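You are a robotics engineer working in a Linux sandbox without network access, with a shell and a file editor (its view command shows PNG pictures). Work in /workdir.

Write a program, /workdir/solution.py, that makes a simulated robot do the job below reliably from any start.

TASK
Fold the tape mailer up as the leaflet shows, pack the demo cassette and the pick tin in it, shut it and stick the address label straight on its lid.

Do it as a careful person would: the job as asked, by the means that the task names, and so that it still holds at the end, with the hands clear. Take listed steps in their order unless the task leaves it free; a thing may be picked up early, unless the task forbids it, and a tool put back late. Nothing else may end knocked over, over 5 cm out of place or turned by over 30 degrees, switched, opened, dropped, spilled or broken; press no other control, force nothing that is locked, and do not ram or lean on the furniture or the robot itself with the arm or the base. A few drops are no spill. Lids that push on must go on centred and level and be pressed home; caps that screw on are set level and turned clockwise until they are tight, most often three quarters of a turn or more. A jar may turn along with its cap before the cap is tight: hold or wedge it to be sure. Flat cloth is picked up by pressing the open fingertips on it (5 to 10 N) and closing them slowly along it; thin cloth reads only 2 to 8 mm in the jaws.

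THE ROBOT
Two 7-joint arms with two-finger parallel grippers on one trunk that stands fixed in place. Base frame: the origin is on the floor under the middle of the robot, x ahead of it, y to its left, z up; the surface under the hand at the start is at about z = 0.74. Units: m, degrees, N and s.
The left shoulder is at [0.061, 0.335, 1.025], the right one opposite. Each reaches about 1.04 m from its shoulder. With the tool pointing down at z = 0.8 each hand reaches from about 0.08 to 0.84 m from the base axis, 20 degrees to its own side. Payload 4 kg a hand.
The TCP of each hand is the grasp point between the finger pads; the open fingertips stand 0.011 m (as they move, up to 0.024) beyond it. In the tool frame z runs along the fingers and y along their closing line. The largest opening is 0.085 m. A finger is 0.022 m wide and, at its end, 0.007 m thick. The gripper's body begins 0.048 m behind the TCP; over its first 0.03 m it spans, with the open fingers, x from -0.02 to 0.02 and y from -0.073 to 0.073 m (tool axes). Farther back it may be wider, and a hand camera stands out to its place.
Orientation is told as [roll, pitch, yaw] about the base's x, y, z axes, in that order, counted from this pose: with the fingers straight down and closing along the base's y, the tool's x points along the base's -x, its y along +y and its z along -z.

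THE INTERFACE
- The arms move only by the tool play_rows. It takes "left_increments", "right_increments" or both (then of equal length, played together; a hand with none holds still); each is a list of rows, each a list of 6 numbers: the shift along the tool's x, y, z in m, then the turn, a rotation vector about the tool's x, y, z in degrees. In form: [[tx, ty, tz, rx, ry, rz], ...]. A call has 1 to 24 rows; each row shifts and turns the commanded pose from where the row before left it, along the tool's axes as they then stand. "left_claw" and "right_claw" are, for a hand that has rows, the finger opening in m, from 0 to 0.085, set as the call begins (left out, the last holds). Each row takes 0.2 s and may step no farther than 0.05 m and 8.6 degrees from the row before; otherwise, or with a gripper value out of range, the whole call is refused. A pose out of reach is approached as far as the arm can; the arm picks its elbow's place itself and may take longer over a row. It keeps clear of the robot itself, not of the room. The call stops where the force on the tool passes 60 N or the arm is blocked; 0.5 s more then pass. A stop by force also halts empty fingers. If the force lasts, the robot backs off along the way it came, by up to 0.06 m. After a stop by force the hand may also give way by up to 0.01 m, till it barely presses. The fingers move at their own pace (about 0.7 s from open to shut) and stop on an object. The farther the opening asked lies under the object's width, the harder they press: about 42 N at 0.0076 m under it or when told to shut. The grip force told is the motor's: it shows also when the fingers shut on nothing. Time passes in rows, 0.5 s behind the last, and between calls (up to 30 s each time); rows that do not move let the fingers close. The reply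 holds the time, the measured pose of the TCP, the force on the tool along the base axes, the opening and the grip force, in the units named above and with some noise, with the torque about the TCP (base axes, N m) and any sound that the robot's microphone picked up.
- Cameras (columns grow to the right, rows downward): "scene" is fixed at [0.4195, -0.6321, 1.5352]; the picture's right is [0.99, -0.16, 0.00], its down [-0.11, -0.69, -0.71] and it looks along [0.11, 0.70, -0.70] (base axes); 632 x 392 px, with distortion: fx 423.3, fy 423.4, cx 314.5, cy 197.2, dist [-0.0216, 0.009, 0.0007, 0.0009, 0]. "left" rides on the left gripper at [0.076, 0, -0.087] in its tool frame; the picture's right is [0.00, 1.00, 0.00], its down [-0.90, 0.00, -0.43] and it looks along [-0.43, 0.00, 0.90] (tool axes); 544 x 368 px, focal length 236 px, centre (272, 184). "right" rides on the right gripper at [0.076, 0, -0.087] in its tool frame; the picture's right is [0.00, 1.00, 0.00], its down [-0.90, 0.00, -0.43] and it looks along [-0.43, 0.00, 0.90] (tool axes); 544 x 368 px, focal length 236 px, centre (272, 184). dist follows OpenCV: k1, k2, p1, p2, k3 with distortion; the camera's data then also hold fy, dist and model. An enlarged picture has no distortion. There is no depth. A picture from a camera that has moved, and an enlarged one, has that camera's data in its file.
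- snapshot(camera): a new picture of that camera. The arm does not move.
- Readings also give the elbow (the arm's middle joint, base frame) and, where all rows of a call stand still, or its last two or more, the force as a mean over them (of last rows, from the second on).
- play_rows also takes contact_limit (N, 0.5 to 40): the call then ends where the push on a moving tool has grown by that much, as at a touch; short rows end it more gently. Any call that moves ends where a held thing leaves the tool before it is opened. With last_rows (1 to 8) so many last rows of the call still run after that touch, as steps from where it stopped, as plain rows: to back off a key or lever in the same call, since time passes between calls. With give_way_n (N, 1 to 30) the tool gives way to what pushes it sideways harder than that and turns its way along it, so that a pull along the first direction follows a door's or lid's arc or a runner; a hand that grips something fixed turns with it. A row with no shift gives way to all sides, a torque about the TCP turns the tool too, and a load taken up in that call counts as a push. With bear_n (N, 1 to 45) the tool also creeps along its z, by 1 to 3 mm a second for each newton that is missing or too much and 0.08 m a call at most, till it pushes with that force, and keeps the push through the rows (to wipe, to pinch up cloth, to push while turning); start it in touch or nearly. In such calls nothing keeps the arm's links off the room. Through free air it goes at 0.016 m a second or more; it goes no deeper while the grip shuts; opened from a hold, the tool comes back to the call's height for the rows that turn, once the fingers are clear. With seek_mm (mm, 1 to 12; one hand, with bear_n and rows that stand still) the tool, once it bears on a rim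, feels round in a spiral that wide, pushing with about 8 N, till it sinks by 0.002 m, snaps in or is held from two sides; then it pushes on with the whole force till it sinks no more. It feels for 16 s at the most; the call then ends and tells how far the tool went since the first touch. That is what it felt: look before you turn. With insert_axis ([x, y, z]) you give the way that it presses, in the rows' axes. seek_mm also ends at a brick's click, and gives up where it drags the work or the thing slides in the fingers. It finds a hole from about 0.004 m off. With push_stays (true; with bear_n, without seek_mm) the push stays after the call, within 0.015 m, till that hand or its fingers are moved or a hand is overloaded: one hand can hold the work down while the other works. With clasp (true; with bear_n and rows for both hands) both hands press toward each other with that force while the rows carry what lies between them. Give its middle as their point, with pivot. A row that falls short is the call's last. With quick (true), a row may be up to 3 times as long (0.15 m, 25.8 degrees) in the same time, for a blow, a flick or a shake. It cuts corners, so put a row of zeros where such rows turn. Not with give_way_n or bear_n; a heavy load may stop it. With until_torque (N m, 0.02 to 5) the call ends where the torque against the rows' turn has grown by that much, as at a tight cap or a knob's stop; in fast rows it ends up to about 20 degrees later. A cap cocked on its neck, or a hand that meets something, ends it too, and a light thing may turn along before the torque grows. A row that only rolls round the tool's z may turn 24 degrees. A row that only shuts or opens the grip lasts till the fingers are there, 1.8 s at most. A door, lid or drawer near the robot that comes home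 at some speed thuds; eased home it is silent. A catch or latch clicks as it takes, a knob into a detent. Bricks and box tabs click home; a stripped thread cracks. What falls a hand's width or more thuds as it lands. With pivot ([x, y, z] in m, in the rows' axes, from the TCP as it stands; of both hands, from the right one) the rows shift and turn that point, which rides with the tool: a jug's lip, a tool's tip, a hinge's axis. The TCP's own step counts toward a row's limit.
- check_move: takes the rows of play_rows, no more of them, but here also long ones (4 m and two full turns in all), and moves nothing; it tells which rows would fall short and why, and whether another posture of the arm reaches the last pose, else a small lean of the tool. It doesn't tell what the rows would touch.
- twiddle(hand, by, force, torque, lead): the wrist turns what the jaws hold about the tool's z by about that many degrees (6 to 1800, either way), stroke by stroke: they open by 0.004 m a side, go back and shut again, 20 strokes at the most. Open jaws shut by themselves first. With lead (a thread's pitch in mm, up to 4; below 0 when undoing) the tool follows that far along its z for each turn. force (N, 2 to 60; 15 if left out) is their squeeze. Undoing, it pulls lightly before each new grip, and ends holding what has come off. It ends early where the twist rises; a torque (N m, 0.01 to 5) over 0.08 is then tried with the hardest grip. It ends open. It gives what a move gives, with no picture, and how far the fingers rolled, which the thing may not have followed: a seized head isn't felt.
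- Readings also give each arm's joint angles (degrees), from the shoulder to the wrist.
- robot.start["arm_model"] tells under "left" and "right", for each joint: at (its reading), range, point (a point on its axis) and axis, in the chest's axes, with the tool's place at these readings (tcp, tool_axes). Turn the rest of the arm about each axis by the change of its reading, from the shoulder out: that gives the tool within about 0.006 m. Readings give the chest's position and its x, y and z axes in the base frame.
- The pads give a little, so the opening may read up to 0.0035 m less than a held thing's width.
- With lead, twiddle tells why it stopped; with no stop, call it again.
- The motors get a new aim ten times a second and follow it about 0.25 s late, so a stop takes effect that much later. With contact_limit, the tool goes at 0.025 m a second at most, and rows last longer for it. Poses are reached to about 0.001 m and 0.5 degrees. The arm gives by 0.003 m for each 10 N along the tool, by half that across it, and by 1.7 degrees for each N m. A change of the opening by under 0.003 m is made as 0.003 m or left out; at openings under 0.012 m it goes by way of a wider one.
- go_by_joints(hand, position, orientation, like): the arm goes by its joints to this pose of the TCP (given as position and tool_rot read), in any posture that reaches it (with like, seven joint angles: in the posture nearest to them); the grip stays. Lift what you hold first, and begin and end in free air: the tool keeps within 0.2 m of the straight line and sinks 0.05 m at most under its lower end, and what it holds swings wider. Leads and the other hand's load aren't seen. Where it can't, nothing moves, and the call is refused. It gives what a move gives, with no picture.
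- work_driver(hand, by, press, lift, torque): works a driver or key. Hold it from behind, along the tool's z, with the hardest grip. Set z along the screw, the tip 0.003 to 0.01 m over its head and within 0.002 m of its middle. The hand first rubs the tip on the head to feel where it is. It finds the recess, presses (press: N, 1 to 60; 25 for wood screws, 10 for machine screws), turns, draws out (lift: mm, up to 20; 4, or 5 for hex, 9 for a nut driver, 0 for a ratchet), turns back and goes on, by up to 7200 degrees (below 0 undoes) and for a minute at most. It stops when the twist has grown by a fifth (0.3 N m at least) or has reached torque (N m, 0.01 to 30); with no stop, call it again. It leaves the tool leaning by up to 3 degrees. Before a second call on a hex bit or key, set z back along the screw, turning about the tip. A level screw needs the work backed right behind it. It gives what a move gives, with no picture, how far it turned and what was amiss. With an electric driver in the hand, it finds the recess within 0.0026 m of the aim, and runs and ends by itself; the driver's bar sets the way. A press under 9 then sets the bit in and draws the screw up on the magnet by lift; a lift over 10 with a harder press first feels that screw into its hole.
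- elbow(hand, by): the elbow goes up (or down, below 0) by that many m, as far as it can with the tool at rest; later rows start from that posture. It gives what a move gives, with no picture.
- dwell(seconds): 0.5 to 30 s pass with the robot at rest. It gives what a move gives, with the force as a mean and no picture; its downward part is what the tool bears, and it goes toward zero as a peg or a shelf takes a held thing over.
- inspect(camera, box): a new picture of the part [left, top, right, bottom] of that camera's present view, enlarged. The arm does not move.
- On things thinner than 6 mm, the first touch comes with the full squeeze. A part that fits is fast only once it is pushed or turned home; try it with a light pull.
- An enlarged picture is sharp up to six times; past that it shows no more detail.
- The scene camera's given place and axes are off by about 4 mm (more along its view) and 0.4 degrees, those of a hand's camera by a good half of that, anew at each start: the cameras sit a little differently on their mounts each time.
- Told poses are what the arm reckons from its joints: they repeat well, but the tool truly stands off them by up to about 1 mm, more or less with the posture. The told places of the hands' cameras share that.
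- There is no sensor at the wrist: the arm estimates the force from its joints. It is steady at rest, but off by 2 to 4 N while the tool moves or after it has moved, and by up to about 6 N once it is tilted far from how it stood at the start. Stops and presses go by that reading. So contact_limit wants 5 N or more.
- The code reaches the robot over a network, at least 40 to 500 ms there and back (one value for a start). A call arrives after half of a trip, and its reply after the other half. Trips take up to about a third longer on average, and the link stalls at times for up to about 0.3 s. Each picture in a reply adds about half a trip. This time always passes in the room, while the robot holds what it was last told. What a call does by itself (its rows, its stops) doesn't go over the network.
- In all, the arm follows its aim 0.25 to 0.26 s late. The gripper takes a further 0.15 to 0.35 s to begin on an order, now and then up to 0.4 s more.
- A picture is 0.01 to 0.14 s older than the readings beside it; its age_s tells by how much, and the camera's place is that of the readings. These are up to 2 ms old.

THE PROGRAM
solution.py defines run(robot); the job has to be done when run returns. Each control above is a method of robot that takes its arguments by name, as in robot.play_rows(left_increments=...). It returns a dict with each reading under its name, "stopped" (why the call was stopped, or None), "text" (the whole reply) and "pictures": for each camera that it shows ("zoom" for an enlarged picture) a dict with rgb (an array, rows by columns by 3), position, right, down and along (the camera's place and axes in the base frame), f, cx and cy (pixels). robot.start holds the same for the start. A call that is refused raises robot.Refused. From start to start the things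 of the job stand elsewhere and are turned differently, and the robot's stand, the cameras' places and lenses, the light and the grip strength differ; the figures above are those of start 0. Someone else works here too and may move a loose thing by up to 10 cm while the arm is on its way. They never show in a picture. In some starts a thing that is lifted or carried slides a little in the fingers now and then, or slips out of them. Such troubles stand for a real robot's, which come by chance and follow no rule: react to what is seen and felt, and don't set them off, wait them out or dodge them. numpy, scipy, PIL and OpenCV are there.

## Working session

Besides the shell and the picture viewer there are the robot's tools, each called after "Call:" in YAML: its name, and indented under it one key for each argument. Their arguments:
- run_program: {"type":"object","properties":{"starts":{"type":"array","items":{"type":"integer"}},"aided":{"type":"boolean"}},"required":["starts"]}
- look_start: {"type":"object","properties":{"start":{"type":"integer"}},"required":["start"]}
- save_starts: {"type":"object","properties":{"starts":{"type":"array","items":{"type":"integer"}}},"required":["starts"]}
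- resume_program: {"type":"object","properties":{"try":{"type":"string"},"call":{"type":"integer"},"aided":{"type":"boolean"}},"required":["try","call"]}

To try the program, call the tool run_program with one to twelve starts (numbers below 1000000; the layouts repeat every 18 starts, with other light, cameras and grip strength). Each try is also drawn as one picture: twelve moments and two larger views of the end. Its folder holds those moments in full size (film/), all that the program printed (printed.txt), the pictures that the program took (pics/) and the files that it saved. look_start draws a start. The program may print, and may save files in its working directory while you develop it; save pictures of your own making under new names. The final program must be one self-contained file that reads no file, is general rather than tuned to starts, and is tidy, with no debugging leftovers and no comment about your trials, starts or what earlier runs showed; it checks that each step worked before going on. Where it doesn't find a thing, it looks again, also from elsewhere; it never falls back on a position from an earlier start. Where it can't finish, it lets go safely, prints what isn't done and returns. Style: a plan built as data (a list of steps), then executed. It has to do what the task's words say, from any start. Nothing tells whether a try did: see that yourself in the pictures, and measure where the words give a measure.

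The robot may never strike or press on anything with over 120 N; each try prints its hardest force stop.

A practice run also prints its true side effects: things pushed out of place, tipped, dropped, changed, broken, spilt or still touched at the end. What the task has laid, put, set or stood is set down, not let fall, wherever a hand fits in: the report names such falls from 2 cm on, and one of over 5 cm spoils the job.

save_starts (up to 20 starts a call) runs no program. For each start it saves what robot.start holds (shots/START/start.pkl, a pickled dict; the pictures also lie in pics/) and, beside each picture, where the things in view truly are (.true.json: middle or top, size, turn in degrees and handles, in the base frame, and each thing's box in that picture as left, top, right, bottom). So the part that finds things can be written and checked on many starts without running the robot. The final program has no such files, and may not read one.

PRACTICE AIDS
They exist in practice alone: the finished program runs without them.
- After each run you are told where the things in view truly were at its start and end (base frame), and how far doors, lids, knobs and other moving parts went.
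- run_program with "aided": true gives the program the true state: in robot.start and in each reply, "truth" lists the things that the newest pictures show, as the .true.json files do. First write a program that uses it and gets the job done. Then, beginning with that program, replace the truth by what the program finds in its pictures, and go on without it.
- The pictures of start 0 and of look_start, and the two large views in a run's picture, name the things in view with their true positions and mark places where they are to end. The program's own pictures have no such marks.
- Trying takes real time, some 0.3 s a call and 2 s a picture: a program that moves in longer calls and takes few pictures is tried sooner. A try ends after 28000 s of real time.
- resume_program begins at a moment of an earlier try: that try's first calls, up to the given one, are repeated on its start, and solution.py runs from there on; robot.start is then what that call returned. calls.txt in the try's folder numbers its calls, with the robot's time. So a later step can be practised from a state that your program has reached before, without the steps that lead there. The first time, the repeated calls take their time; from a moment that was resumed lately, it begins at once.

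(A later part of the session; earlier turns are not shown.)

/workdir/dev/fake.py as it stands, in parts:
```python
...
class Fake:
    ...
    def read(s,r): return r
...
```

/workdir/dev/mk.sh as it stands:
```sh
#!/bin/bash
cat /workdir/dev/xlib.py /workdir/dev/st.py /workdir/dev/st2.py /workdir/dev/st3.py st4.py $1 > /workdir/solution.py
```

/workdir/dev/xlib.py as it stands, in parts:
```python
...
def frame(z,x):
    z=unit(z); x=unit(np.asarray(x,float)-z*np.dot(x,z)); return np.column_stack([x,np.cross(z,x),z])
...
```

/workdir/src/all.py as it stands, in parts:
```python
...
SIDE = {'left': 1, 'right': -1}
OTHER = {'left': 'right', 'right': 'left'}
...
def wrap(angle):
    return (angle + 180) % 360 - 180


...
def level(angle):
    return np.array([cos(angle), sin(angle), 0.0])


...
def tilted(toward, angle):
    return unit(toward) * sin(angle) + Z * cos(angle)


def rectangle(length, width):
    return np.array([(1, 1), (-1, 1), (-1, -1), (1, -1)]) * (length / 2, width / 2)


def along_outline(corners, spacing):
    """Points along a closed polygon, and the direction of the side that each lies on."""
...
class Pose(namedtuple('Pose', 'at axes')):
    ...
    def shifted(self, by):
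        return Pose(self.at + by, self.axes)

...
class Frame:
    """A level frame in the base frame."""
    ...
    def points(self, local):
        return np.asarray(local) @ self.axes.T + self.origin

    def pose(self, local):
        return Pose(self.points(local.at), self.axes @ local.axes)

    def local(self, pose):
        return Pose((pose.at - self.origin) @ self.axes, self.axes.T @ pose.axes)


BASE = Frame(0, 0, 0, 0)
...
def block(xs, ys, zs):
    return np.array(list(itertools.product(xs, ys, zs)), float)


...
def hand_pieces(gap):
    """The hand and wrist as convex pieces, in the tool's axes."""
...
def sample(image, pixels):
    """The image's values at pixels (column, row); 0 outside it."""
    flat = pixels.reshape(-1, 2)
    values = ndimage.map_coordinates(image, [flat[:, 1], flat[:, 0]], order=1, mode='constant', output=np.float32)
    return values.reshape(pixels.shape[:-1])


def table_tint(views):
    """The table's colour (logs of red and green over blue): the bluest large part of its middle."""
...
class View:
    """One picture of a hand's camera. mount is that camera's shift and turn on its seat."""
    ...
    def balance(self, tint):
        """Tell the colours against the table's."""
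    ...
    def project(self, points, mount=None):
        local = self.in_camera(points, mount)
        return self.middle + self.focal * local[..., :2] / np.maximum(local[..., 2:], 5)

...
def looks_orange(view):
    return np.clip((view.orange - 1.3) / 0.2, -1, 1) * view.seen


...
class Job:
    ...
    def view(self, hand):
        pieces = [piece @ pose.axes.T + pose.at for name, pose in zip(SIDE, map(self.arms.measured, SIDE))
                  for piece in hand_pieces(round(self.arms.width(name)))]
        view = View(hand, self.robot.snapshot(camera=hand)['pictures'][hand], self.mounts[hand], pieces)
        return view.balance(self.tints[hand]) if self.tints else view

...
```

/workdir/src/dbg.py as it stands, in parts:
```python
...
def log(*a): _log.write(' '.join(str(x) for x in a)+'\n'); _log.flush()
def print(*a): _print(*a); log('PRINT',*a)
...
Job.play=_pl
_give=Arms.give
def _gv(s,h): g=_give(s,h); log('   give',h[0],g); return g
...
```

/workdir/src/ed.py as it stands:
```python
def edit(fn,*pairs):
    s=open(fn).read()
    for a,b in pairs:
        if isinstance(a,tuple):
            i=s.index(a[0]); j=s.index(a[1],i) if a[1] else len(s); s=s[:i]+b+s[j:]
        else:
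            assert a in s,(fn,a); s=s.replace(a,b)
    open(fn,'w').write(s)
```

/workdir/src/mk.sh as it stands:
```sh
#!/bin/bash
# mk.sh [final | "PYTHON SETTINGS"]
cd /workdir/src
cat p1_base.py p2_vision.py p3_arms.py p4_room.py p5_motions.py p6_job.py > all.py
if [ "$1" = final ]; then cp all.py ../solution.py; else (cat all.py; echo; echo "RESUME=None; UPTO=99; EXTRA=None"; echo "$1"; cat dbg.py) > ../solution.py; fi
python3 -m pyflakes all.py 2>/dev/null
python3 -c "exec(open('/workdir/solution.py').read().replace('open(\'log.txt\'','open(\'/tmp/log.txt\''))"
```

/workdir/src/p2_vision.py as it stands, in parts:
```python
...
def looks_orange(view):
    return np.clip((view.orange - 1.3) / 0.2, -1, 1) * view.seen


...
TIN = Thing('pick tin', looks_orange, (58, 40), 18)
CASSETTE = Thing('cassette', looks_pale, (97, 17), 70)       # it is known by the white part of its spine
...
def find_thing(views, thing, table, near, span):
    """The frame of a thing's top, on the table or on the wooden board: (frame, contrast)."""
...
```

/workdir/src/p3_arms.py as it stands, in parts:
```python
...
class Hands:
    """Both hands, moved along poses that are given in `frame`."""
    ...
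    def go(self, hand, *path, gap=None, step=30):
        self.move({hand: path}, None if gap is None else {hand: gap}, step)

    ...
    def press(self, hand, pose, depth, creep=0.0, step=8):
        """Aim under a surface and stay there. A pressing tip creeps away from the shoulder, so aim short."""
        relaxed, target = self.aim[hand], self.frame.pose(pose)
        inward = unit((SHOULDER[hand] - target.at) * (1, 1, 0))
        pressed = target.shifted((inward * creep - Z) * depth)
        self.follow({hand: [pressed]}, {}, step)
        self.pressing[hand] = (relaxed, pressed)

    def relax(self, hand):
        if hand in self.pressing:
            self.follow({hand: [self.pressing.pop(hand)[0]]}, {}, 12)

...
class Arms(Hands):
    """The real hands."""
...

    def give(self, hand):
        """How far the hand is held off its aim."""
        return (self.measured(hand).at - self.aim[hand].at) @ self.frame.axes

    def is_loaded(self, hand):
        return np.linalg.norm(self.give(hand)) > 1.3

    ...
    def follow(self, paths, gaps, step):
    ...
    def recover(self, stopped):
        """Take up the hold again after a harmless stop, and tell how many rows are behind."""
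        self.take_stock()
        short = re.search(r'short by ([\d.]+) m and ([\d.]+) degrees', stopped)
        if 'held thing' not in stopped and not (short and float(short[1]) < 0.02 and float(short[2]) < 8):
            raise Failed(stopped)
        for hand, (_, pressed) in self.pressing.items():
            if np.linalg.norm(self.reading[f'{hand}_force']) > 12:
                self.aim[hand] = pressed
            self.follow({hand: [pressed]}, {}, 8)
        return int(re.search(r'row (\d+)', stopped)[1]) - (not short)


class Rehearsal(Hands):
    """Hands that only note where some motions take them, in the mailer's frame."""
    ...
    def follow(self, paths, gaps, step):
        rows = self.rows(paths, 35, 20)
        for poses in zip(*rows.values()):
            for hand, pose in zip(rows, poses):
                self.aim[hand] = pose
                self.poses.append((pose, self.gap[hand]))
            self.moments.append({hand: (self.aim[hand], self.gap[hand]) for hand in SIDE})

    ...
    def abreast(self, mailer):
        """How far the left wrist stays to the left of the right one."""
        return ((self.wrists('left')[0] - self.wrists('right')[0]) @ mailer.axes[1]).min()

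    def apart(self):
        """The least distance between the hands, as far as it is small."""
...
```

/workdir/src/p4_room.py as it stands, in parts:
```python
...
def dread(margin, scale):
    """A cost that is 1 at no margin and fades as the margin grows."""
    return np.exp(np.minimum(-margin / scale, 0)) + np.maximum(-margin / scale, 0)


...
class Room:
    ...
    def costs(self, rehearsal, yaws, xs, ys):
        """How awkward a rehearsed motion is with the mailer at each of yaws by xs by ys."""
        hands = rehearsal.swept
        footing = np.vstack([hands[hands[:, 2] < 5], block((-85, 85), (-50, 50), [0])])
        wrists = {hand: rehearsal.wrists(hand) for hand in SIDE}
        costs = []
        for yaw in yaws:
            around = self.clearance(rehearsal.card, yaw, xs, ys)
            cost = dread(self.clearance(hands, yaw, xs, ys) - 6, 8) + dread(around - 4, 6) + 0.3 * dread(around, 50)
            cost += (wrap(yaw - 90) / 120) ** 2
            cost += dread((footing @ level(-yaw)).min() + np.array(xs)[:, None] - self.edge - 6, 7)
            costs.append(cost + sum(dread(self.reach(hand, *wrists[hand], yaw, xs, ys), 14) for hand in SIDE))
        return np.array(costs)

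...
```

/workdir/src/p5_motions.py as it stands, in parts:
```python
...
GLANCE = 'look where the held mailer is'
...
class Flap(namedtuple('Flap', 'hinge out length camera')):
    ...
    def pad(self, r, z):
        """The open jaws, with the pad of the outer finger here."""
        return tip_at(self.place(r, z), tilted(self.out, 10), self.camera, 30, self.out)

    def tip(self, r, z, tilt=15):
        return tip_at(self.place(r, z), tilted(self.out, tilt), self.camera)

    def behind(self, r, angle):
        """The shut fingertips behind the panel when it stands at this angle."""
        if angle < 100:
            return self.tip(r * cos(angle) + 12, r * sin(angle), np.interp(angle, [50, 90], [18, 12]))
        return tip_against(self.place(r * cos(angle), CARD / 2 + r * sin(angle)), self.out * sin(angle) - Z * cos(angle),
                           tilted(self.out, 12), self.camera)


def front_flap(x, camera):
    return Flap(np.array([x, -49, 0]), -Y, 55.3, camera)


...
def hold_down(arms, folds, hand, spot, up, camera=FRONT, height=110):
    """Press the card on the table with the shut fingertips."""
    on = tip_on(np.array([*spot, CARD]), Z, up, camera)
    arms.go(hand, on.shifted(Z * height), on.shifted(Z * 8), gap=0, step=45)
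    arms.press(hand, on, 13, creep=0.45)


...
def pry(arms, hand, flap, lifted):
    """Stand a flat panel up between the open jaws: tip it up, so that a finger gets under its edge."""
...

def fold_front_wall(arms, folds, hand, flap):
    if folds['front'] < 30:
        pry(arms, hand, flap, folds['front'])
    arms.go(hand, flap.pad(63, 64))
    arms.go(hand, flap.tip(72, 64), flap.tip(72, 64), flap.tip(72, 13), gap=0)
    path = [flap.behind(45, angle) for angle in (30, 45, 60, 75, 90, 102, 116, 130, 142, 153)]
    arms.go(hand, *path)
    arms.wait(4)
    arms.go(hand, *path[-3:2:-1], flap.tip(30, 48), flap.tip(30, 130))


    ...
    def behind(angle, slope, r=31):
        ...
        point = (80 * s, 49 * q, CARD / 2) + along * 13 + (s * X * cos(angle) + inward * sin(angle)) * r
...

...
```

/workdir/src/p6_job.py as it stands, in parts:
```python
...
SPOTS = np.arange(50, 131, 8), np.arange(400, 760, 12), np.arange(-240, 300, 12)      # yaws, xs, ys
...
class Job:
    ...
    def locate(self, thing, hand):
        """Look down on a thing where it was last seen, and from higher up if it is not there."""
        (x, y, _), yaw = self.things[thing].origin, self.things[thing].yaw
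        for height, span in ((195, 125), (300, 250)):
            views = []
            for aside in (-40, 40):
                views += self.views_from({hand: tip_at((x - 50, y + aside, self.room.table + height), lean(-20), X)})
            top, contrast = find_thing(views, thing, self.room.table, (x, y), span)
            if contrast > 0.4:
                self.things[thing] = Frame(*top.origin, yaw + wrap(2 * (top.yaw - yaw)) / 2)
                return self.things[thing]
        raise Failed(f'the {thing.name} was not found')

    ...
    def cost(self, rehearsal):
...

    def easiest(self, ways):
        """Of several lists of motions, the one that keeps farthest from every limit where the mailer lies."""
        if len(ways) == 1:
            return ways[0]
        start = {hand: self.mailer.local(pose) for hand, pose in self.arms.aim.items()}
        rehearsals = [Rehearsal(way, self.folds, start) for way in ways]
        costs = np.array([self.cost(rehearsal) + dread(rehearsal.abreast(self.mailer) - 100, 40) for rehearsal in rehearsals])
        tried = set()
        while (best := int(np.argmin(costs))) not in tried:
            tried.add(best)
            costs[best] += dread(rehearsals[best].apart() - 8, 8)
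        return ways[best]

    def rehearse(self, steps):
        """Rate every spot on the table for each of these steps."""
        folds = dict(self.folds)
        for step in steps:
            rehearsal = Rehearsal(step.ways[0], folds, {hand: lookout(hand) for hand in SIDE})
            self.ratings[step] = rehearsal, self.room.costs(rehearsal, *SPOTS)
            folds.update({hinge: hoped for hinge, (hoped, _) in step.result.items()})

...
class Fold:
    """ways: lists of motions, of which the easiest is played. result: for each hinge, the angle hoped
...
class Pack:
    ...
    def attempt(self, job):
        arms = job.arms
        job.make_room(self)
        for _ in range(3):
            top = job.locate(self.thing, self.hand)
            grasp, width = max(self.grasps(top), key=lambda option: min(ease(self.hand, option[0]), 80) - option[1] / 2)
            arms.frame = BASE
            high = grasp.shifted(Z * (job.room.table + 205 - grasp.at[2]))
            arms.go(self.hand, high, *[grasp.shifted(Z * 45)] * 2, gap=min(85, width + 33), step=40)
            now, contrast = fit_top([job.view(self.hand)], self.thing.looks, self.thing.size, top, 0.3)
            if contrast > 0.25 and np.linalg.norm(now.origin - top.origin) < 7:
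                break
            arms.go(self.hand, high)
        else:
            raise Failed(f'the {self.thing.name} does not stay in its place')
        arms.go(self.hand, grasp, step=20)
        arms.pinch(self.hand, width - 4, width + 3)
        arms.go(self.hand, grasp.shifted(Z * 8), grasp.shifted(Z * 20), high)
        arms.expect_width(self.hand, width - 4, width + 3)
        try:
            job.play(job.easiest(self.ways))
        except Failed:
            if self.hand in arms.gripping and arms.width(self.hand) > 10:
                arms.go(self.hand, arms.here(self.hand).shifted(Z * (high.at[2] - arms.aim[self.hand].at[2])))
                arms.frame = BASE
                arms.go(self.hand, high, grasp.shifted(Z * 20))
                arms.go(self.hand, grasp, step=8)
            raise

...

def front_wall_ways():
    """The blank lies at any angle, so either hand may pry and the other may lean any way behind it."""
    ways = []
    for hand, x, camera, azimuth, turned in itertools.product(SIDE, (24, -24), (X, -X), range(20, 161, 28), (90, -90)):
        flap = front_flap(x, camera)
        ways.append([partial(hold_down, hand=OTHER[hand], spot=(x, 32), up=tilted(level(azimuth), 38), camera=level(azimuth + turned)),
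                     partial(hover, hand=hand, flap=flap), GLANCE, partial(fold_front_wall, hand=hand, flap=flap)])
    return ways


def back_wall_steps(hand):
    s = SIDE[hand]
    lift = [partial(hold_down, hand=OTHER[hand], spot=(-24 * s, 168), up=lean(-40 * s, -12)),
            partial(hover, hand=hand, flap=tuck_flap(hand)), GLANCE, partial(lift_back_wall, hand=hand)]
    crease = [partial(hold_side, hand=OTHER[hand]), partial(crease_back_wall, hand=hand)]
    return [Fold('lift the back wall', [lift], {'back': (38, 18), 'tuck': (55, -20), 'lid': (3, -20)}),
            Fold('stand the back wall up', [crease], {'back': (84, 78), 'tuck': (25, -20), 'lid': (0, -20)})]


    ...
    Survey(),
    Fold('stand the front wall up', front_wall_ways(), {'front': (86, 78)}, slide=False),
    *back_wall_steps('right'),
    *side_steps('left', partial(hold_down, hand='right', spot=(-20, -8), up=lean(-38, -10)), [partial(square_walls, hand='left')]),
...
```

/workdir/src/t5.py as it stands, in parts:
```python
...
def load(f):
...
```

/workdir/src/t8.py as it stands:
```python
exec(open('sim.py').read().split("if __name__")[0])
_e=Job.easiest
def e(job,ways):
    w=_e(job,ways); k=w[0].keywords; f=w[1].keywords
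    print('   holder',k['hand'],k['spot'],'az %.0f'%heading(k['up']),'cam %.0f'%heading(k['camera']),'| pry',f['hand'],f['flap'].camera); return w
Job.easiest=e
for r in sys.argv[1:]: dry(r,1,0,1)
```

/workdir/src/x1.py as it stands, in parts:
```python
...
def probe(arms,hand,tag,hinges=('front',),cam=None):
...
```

```bash
cd /workdir/src
python3 - <<'E'
from ed import edit
edit('p3_arms.py',
('''    def relax(self, hand):''','''    def hold(self, hand, pose, depth):
        """Press so that no push is left along the surface."""
        free = self.force(hand)
        self.press(hand, pose, depth, creep=0.4)
        relaxed, pressed = self.pressing[hand]
        pressed = pressed.shifted(np.clip((self.force(hand) - free) * (0.6, 0.6, 0), -7, 7))
        self.follow({hand: [pressed]}, {}, 8)
        self.pressing[hand] = (relaxed, pressed)

    def relax(self, hand):'''),
('''    def give(self, hand):
        """How far''','''    def force(self, hand):
        return np.array(self.reading[f'{hand}_force'])

    def give(self, hand):
        """How far'''),
("np.linalg.norm(self.reading[f'{hand}_force']) > 12","np.linalg.norm(self.force(hand)) > 12"),
("np.linalg.norm(self.give(hand)) > 1.3","np.linalg.norm(self.give(hand)) > 2.1"),
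('''    def give(self, hand):
        return np.zeros(3)
''','''    def give(self, hand):
        return np.zeros(3)

    force = give
'''))
edit('p5_motions.py',
("    arms.press(hand, on, 13, creep=0.45)\n","    arms.hold(hand, on, 15)\n"),
(("def fold_front_wall","    path = [flap.behind(45"),'''def pry_front_wall(arms, folds, hand, flap):
    pry(arms, hand, flap, folds['front'])
    arms.go(hand, flap.pad(63, 64), flap.pad(63, 130))


def crease_front_wall(arms, folds, hand, flap):
    arms.go(hand, flap.tip(72, 130), flap.tip(72, 64), flap.tip(72, 13), gap=0)
'''))
edit('p6_job.py',
(("        start = {hand: self.mailer.local(pose)","    def rehearse"),'''        start = {hand: self.mailer.local(pose) for hand, pose in self.arms.aim.items()}
        alone = {motion: self.cost(Rehearsal([motion], self.folds, start)) for motion in filter(callable, set().union(*ways))}
        costs = np.array([sum(alone.get(motion, 0) for motion in set(way) - set(way[:0])) for way in ways])
        tried = set()
        while (best := int(np.argmin(costs))) not in tried:
            tried.add(best)
            together = Rehearsal(ways[best], self.folds, start)
            costs[best] += dread(together.apart() - 8, 8) + dread(together.abreast(self.mailer) - 100, 40)
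        return ways[best]

'''.replace("set(way) - set(way[:0])","way")),
(("def front_wall_ways","def back_wall_steps"),'''def front_wall_ways(motion, behind):
    """The blank lies at any angle, so either hand may work on any part of the wall, and the other may lean any way behind it."""
    ways = []
    for hand in SIDE:
        holds = {x: [partial(hold_down, hand=OTHER[hand], spot=(x, behind), up=tilted(level(azimuth), 40), camera=level(azimuth + turned))
                     for azimuth in range(15, 166, 25) for turned in (90, 0, -90)] for x in (-45, 0, 45)}
        for x, camera in itertools.product((-62, -24, 24, 62), (X, -X)):
            work = [partial(hover, hand=hand, flap=front_flap(x, camera)), GLANCE, partial(motion, hand=hand, flap=front_flap(x, camera))]
            ways += [[hold] + work for spot in holds if abs(spot - x) < 30 for hold in holds[spot]]
    return ways


'''),
("    Fold('stand the front wall up', front_wall_ways(), {'front': (86, 78)}, slide=False),\n",
"""    Fold('lift the front wall', front_wall_ways(pry_front_wall, 0), {'front': (42, 28)}, slide=False),
    Fold('stand the front wall up', front_wall_ways(crease_front_wall, 34), {'front': (86, 78)}, slide=False),
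"""))
edit('p4_room.py',("            cost += (wrap(yaw - 90) / 120) ** 2\n",""))
edit('p6_job.py',("self.room.costs(rehearsal, *SPOTS)","self.room.costs(rehearsal, *SPOTS)"),)
edit('dbg.py',("_give=Arms.give","""_hold=Hands.hold
def _hd(s,h,pose,depth):
    f0=s.force(h); _hold(s,h,pose,depth)
    if isinstance(s,Arms): log('   hold',h[0],'F',(s.force(h)-f0)@s.frame.axes,'aim off',(s.aim[h].at-s.frame.pose(pose).at)@s.frame.axes)
Hands.hold=_hd
_give=Arms.give"""))
E
sed -i 's/dry(r,1,0,1)/dry(r,1,0,2)/; s/print(.   holder.,/print("   x",f["flap"].hinge[0],"holder",/' t8.py; ./mk.sh "UPTO=2"; time python3 t8.py 072_start9 074_start38 074_start41 074_start44 074_start49
```

```text
== 072_start9 edge 303.0
   x 24 holder right (0, 0) az 140 cam 140 | pry left [-1. -0. -0.]
  1 c0.15 
   x 24 holder right (0, 34) az 140 cam 140 | pry left [-1. -0. -0.]
  2 c0.17 
  calls 31 t 60
== 074_start38 edge 303.0
   x -62 holder right (-45, 0) az 40 cam 40 | pry left [1. 0. 0.]
  1 c0.63 
   x -62 holder right (-45, 34) az 40 cam 40 | pry left [-1. -0. -0.]
  2 c1.56 
  calls 31 t 66
== 074_start41 edge 303.0
   x -24 holder right (0, 0) az 40 cam 40 | pry left [1. 0. 0.]
  1 c0.61 
   x -62 holder right (-45, 34) az 40 cam 40 | pry left [-1. -0. -0.]
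  2 c0.64 
  calls 31 t 67
== 074_start44 edge 447.0
   x 24 holder left (0, 0) az 165 cam 165 | pry right [1. 0. 0.]
  1 c0.15 
   x -24 holder left (-45, 34) az 165 cam 165 | pry right [-1. -0. -0.]
  2 c0.16 
  calls 31 t 66
== 074_start49 edge 399.0
   x -62 holder left (-45, 0) az 90 cam 90 | pry right [1. 0. 0.]
  1 c1.16 
   x -62 holder left (-45, 34) az 90 cam 90 | pry right [-1. -0. -0.]
  2 c0.96 
  calls 31 t 66
real	0m15.354s
user	0m15.460s
sys	0m0.092s
```

```bash
cd /workdir/src; python3 - <<'E'
from ed import edit
edit('p6_job.py',("self.room.costs(rehearsal, *SPOTS)","self.room.costs(rehearsal, *SPOTS) + ((SPOTS[0] - 90) / 120)[:, None, None] ** 2"))
E
./mk.sh; cat > t9.py <<'E'
exec(open('t5.py').read().split("if __name__")[0])
from PIL import Image
rows=[]
for r in sys.argv[1:]:
    d=load(sorted(glob.glob('/workdir/runs/%s/look*.pkl'%r))[0]); t=d['truth']['pick tin']; c=np.array(t['centre'])*1000; row=[]
    for v,raw in zip(d['views'],d['raw']):
        p=v.project(c)
        if 10<p[0]<534 and 10<p[1]<358 and sample(v.seen,p[None])[0]>.5:
            a=cv2.getRectSubPix(raw[1]['rgb'],(90,90),tuple(map(float,p))); b=cv2.getRectSubPix(((looks_orange(v)+1)*127).astype('u1'),(90,90),tuple(map(float,p)))
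            row.append(cv2.resize(np.vstack([a,np.dstack([b]*3)]),None,fx=2,fy=2))
    rows.append(np.hstack(row+[np.zeros((360,180,3),'u1')]*(7-len(row))))
Image.fromarray(np.vstack(rows)).save('/tmp/a.png')
E
python3 t9.py 074_start44 074_start49
```

```text
(no output)
```

View /tmp/a.png

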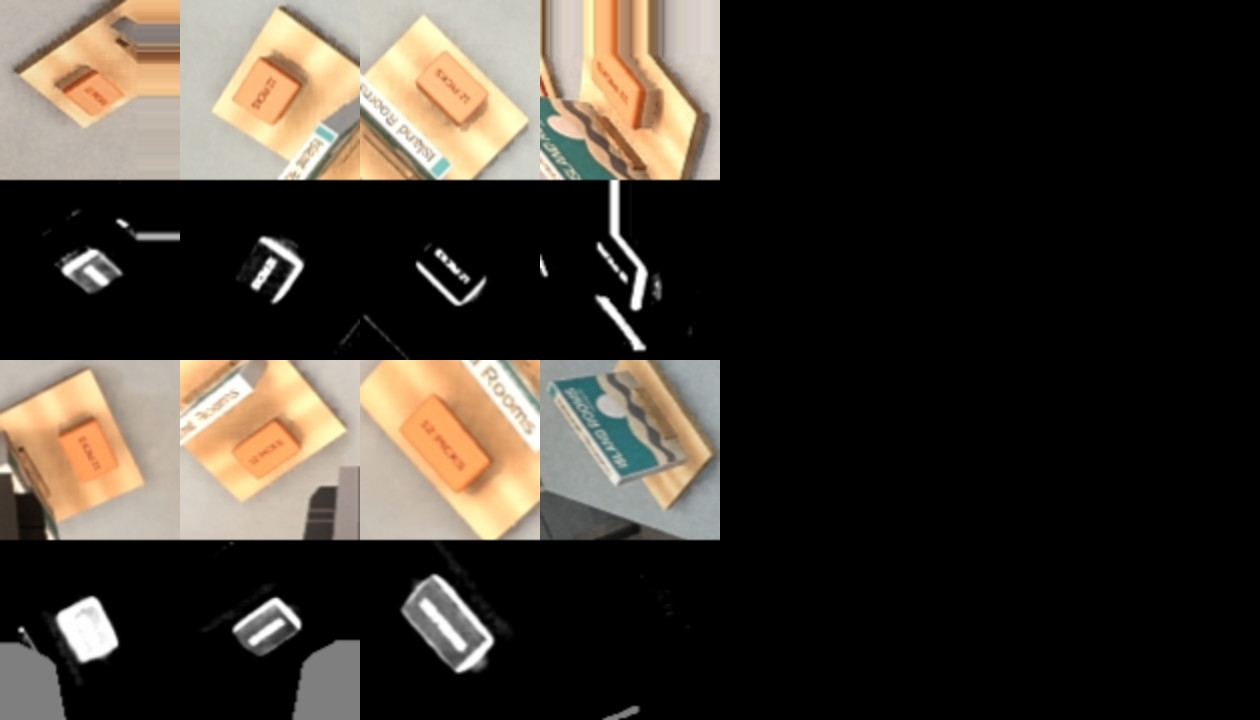

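```bash
cd /workdir/src; cat > data.py <<'E'
exec(open('/workdir/src/t5.py').read().split("if __name__")[0])
def surveys():
    for f in sorted(glob.glob('/workdir/runs/071_*/survey.pkl')):
        data=pickle.load(open(f,'rb')); th={}; vs=[]
        for tag,h,pic,poses,tr in data:
            for t in tr or []: th[t['name']]=t
            v=View(h,pic,np.zeros(6),[pc@p[1].T+p[0] for p in poses.values() for pc in hand_pieces(85 if tag=='start' else 0)]); v.rgb=pic['rgb']; vs.append(v)
        tints={h:table_tint([v for v in vs if v.hand==h]) for h in SIDE}
        yield f.split('/')[3],[v.balance(tints[v.hand]) for v in vs],th,tints
    for r in sorted(glob.glob('/workdir/runs/0[7-9]*')+glob.glob('/workdir/runs/[1-9]*')):
        fs=sorted(glob.glob(r+'/look*.pkl'))
        if fs and pickle.load(open(fs[0],'rb'))['tag']=='survey':
            d=load(fs[0])
            for v,raw in zip(d['views'],d['raw']): v.rgb=raw[1]['rgb']
            yield r.split('/')[3],d['views'],d['truth'],d['tints']
E
cat > t10.py <<'E'
exec(open('data.py').read())
np.set_printoptions(precision=2)
for name,vs,th,tints in surveys():
    t=th['pick tin']; F=Frame(t['centre'][0]*1000,t['centre'][1]*1000,t['foot_top_z'][1]*1000,t['yaw'])
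    top=F.points(block(np.linspace(-22,22,9),(-14,-10,10,14),[0])); ring=F.points(np.pad(along_outline(rectangle(82,64),5)[0],((0,0),(0,1)),constant_values=-18)); out=[]
    for v in vs:
        if v.hand!='left' or sample(v.seen,v.project(top)).min()<1 or sample(v.seen,v.project(ring)).min()<1: continue
        r,g,b=v.colours/np.exp([*tints[v.hand],0])[:,None,None]
        hue=(r-g)/np.maximum(r-b,1); a=sample(hue,v.project(top)); w=sample(hue,v.project(ring))[sample(v.warm,v.project(ring))>.5]
        if len(w)>10: out.append('%.2f|%.2f,%.2f(G%3.0f)'%(np.median(a),np.median(w),np.percentile(w,80),np.median(sample(v.colours[1],v.project(top)))))
    print(name[4:],tints['left'],*out[:4])
E
python3 t10.py
```

```text
start0 [-0.02 -0.01] 0.62|0.51,0.53(G155)
start1 [0.12 0.06] 0.58|0.52,0.53(G153) 0.53|0.51,0.53(G165) 0.63|0.51,0.54(G134)
start2 [-0.01  0.03] 0.64|0.53,0.54(G129) 0.63|0.53,0.54(G144) 0.64|0.53,0.54(G135)
start3 [0.12 0.06] 0.63|0.53,0.57(G136) 0.64|0.53,0.55(G115) 0.65|0.52,0.55(G134)
start4 [-0.01  0.  ] 0.66|0.53,0.54(G118) 0.65|0.53,0.54(G115) 0.65|0.52,0.54(G121)
start5 [-0.02  0.  ] 0.62|0.53,0.54(G150) 0.63|0.53,0.55(G141) 0.63|0.52,0.53(G135)
start6 [-0.04  0.02] 0.64|0.53,0.54(G130) 0.64|0.54,0.54(G135) 0.63|0.52,0.52(G116) 0.64|0.53,0.53(G117)
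start7 [0.04 0.04] 0.64|0.53,0.53(G144) 0.60|0.52,0.53(G158) 0.62|0.52,0.53(G151)
start8 [-0.07 -0.01] 0.63|0.53,0.54(G150)
start9 [0.05 0.04] 0.60|0.51,0.54(G166)
start38 [0.06 0.06] 0.61|0.51,0.54(G163) 0.61|0.51,0.53(G146) 0.61|0.51,0.53(G156)
start41 [-0.02  0.  ] 0.64|0.53,0.55(G141) 0.65|0.53,0.54(G121) 0.65|0.52,0.54(G126)
start44 [0.03 0.04] 0.55|0.49,0.53(G191) 0.52|0.45,0.51(G199)
start49 [0.08 0.05] 0.57|0.53,0.54(G165) 0.51|0.50,0.54(G176) 0.52|0.50,0.54(G175)
```

```bash
cd /workdir/src; python3 - <<'E'
from ed import edit
edit('p2_vision.py',
('''    return np.clip((view.orange - 1.3) / 0.2, -1, 1) * view.seen
''','''    """More orange than card or wood; where red is washed out, than the wood in the same light."""
    washed = (view.colours[0] > 240) & (view.warm > 0.4)
    wood = np.percentile(view.orange[washed], 25) if washed.any() else 1
    least = np.interp(view.colours[0], [215, 245], [1.3, np.clip(wood + 0.35, 0.6, 1.3)])
    return (np.clip((view.orange - least) / 0.2, -1, 1) * view.seen).astype(np.float32)
'''))
E
./mk.sh; cat > t10.py <<'E'
exec(open('data.py').read())
from PIL import Image
rows=[]
for name,vs,th,tints in surveys():
    out=[]
    for thing,n in((TIN,'pick tin'),(CASSETTE,'demo cassette')):
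        t=th[n]; tab=t['foot_top_z'][1]*1000-11-thing.height
        top,c=find_thing(vs,thing,tab,(600,0),520); out.append('%s %.2f %s %.0f'%(n[:4],c,(top.origin-np.r_[t['centre'][:2],t['foot_top_z'][1]]*1000)@top.axes,wrap(2*(top.yaw-t['yaw']))/2))
    print(name[4:],*out)
    if name[-2:] in('44','49','t1'):
      c=np.array(th['pick tin']['centre'])*1000
      for v in vs:
        p=v.project(c)
        if v.hand=='left' and 30<p[0]<514 and 30<p[1]<338 and sample(v.seen,p[None])[0]>.5:
            a=cv2.getRectSubPix(v.rgb,(120,120),tuple(map(float,p))); b=cv2.getRectSubPix(((looks_orange(v)+1)*127).astype('u1'),(120,120),tuple(map(float,p))); rows.append(np.vstack([a,np.dstack([b]*3)]))
Image.fromarray(np.hstack(rows)).save('/tmp/a.png')
E
python3 t10.py
```

```text
start0 pick 0.53 [ 0.5  3.3 -0.1] -1 demo 0.57 [-530.4  317.3   -0. ] 18
start1 pick 0.52 [ 1.9  1.3 -0. ] -0 demo 0.25 [-537.4 -267.1  -10.9] 27
start2 pick 0.49 [ 1.2  1.6 -0. ] -1 demo 0.38 [-604.1 -445.   -11. ] -33
start3 pick 0.34 [ 1.4 -0.3  0. ] 1 demo 0.41 [-4.   0.9 -0.3] 0
start4 pick 0.50 [-1.2 -0.1 -0. ] -1 demo 0.61 [ 5.4 -1.1  0.2] -0
start5 pick 0.54 [-0.2 -0.8 -0. ] 1 demo 0.57 [-6.1  0.3  0.1] 0
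start6 pick 0.47 [-2.4 -2.3 -0.1] 0 demo 0.46 [-6.5 -0.3 -0.1] 1
start7 pick 0.45 [-1.3 -0.7 -0.1] 0 demo 0.28 [-535.  -303.1  -11. ] -34
start8 pick 0.40 [-3.1  2.3 -0. ] -0 demo 0.28 [-664.6  235.6  -10.9] 53
start9 pick 0.47 [-2.2  1.5 -0.1] 0 demo 0.39 [ 167.2 -374.9    0. ] 36
start38 pick 0.54 [-2.1  2.5 -0. ] 0 demo 0.40 [-7.   2.9 -0. ] 0
start41 pick 0.53 [-2.3 -0.8 -0. ] 0 demo 0.37 [ 343.5 -338.8    0. ] -32
start44 pick 0.34 [-3.9  2.3 -0. ] -1 demo 0.51 [ 3.5 -0.6  0.2] -1
start49 pick 0.36 [-1.1 -3.7 -0. ] 1 demo 0.50 [-3.4 -2.2  0.1] -1
```

View /tmp/a.png

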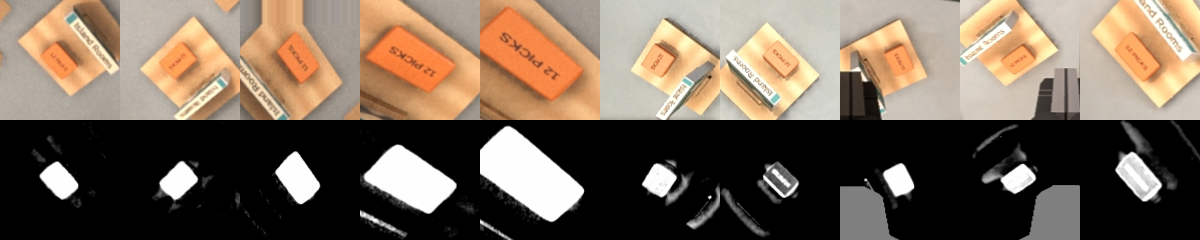

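```bash
cd /workdir/src; sed -i 's/if contrast > 0.4:$/if contrast > 0.28:/; s/if contrast > 0.25 and np.linalg/if contrast > 0.15 and np.linalg/' p6_job.py; ./mk.sh; cat > ../dev/S <<'E'
#!/bin/bash
# short logs: S [runno] [start]
n=$(ls -td /workdir/runs/*|head -1|xargs basename|cut -d_ -f1)
for d in $(ls -dv /workdir/runs/${1:-$n}_start${2:-*}); do echo "== $(basename $d)"; python3 - $d/log.txt <<'P'
import sys,re
out=''
for l in open(sys.argv[1]):
    l=re.sub(' +',' ',l.strip()).replace('[ ','[').replace(' ]',']')
    if l.startswith('STEP'): w=l.split(); out+='\n%s@%s'%(w[1],w[-2]); continue
    if l.startswith('give'): out+=' g'+l[7:] if '-v' in sys.argv else ''; continue
    if l.startswith(('glance','width','hold','survey')): continue
    if l.startswith('play'): c=float(l.split()[-1]); out+=' COST%.1f'%c if c>.6 else ''; continue
    if l.startswith('look'):
        q=float(re.search(r' q([\d.]+)',l)[1]); f=[x for x in re.findall(r'\S+=\S+',l) if not re.search('top|inner',x) and not(re.search(r'E=-?[012]/',x))]
        f=[x for x in f if not re.match(r'[LR]\w+E=\d+/(8[4-9]|9.)',x)]
        out+=' <'+('q%.2f '%q if q<.7 else '')+' '.join(x.replace('/?','') for x in f)+'>'; continue
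    if l.startswith('slide'): out+=' >'+str([round(float(x)) for x in re.findall(r'-?[\d.]+',l)][:2]+[round(float(l.split()[-1]))]); continue
    if l.startswith('TEXT'): out+=' '+('click' if 'heard: click' in l else 'left-tool' if 'held thing' in l else '!'+l[5:130]); continue
    if l.startswith('find'): out+=' '+re.sub(r'#\d+ (pick |address )?','-',re.sub(r'\[[^]]*\] -?\d+ err','',l)); continue
    out+=' | '+l[:110]
print(out.strip())
P
done
E
chmod +x ../dev/S; ../dev/S 073
```

```text
== 073_start9
2@39 >[616, 0, 98] <front=82> | PRINT stand the back wall up: the right jaws read 0.0 mm <front=82 back=0 tuck=3> <front=82 back=83 tuck=26/26>
3@101 <front=82 back=83 LfrontE=94/80 LbackE=92/82>
4@123 >[400, 108, 90] <front=82 back=80 LfrontE=94/80 LbackE=92/82> click <q0.68 front=86 back=88 tuck=24/21 Louter=91/90>
5@191 <front=87 back=89 RfrontE=79/82>
6@213 left-tool left-tool click <front=88 back=89 Louter=92/90 Router=88/90>
7@258 find-cassette 0.85  [6.1 0. -0.7] 0.2 <front=88 back=89 Louter=92/90>
8@276 >[496, 36, 98] <front=88 back=89> find-tin 0.49  [-0.8 2.3 -0.7] 0.4 <front=88 back=90>
9@301 <front=88 back=90 Lwing=86/86>
10@319 <front=88 back=90 Rwing=86/86>
11@337 <front=88 back=90 tuck=64/65>
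12@354 left-tool <front=88 back=91 lid=84 tuck=94 Rwing=86/89> <front=88 back=92 lid=94 tuck=86 Rwing=86/89>
13@392 find-label 0.88  [-1. 0. 0.] 0.4 COST1.1 <front=89 back=92 Rwing=86/89> | PRINT The mailer is folded, packed, shut and labelled. | END call 416 real 1478
```

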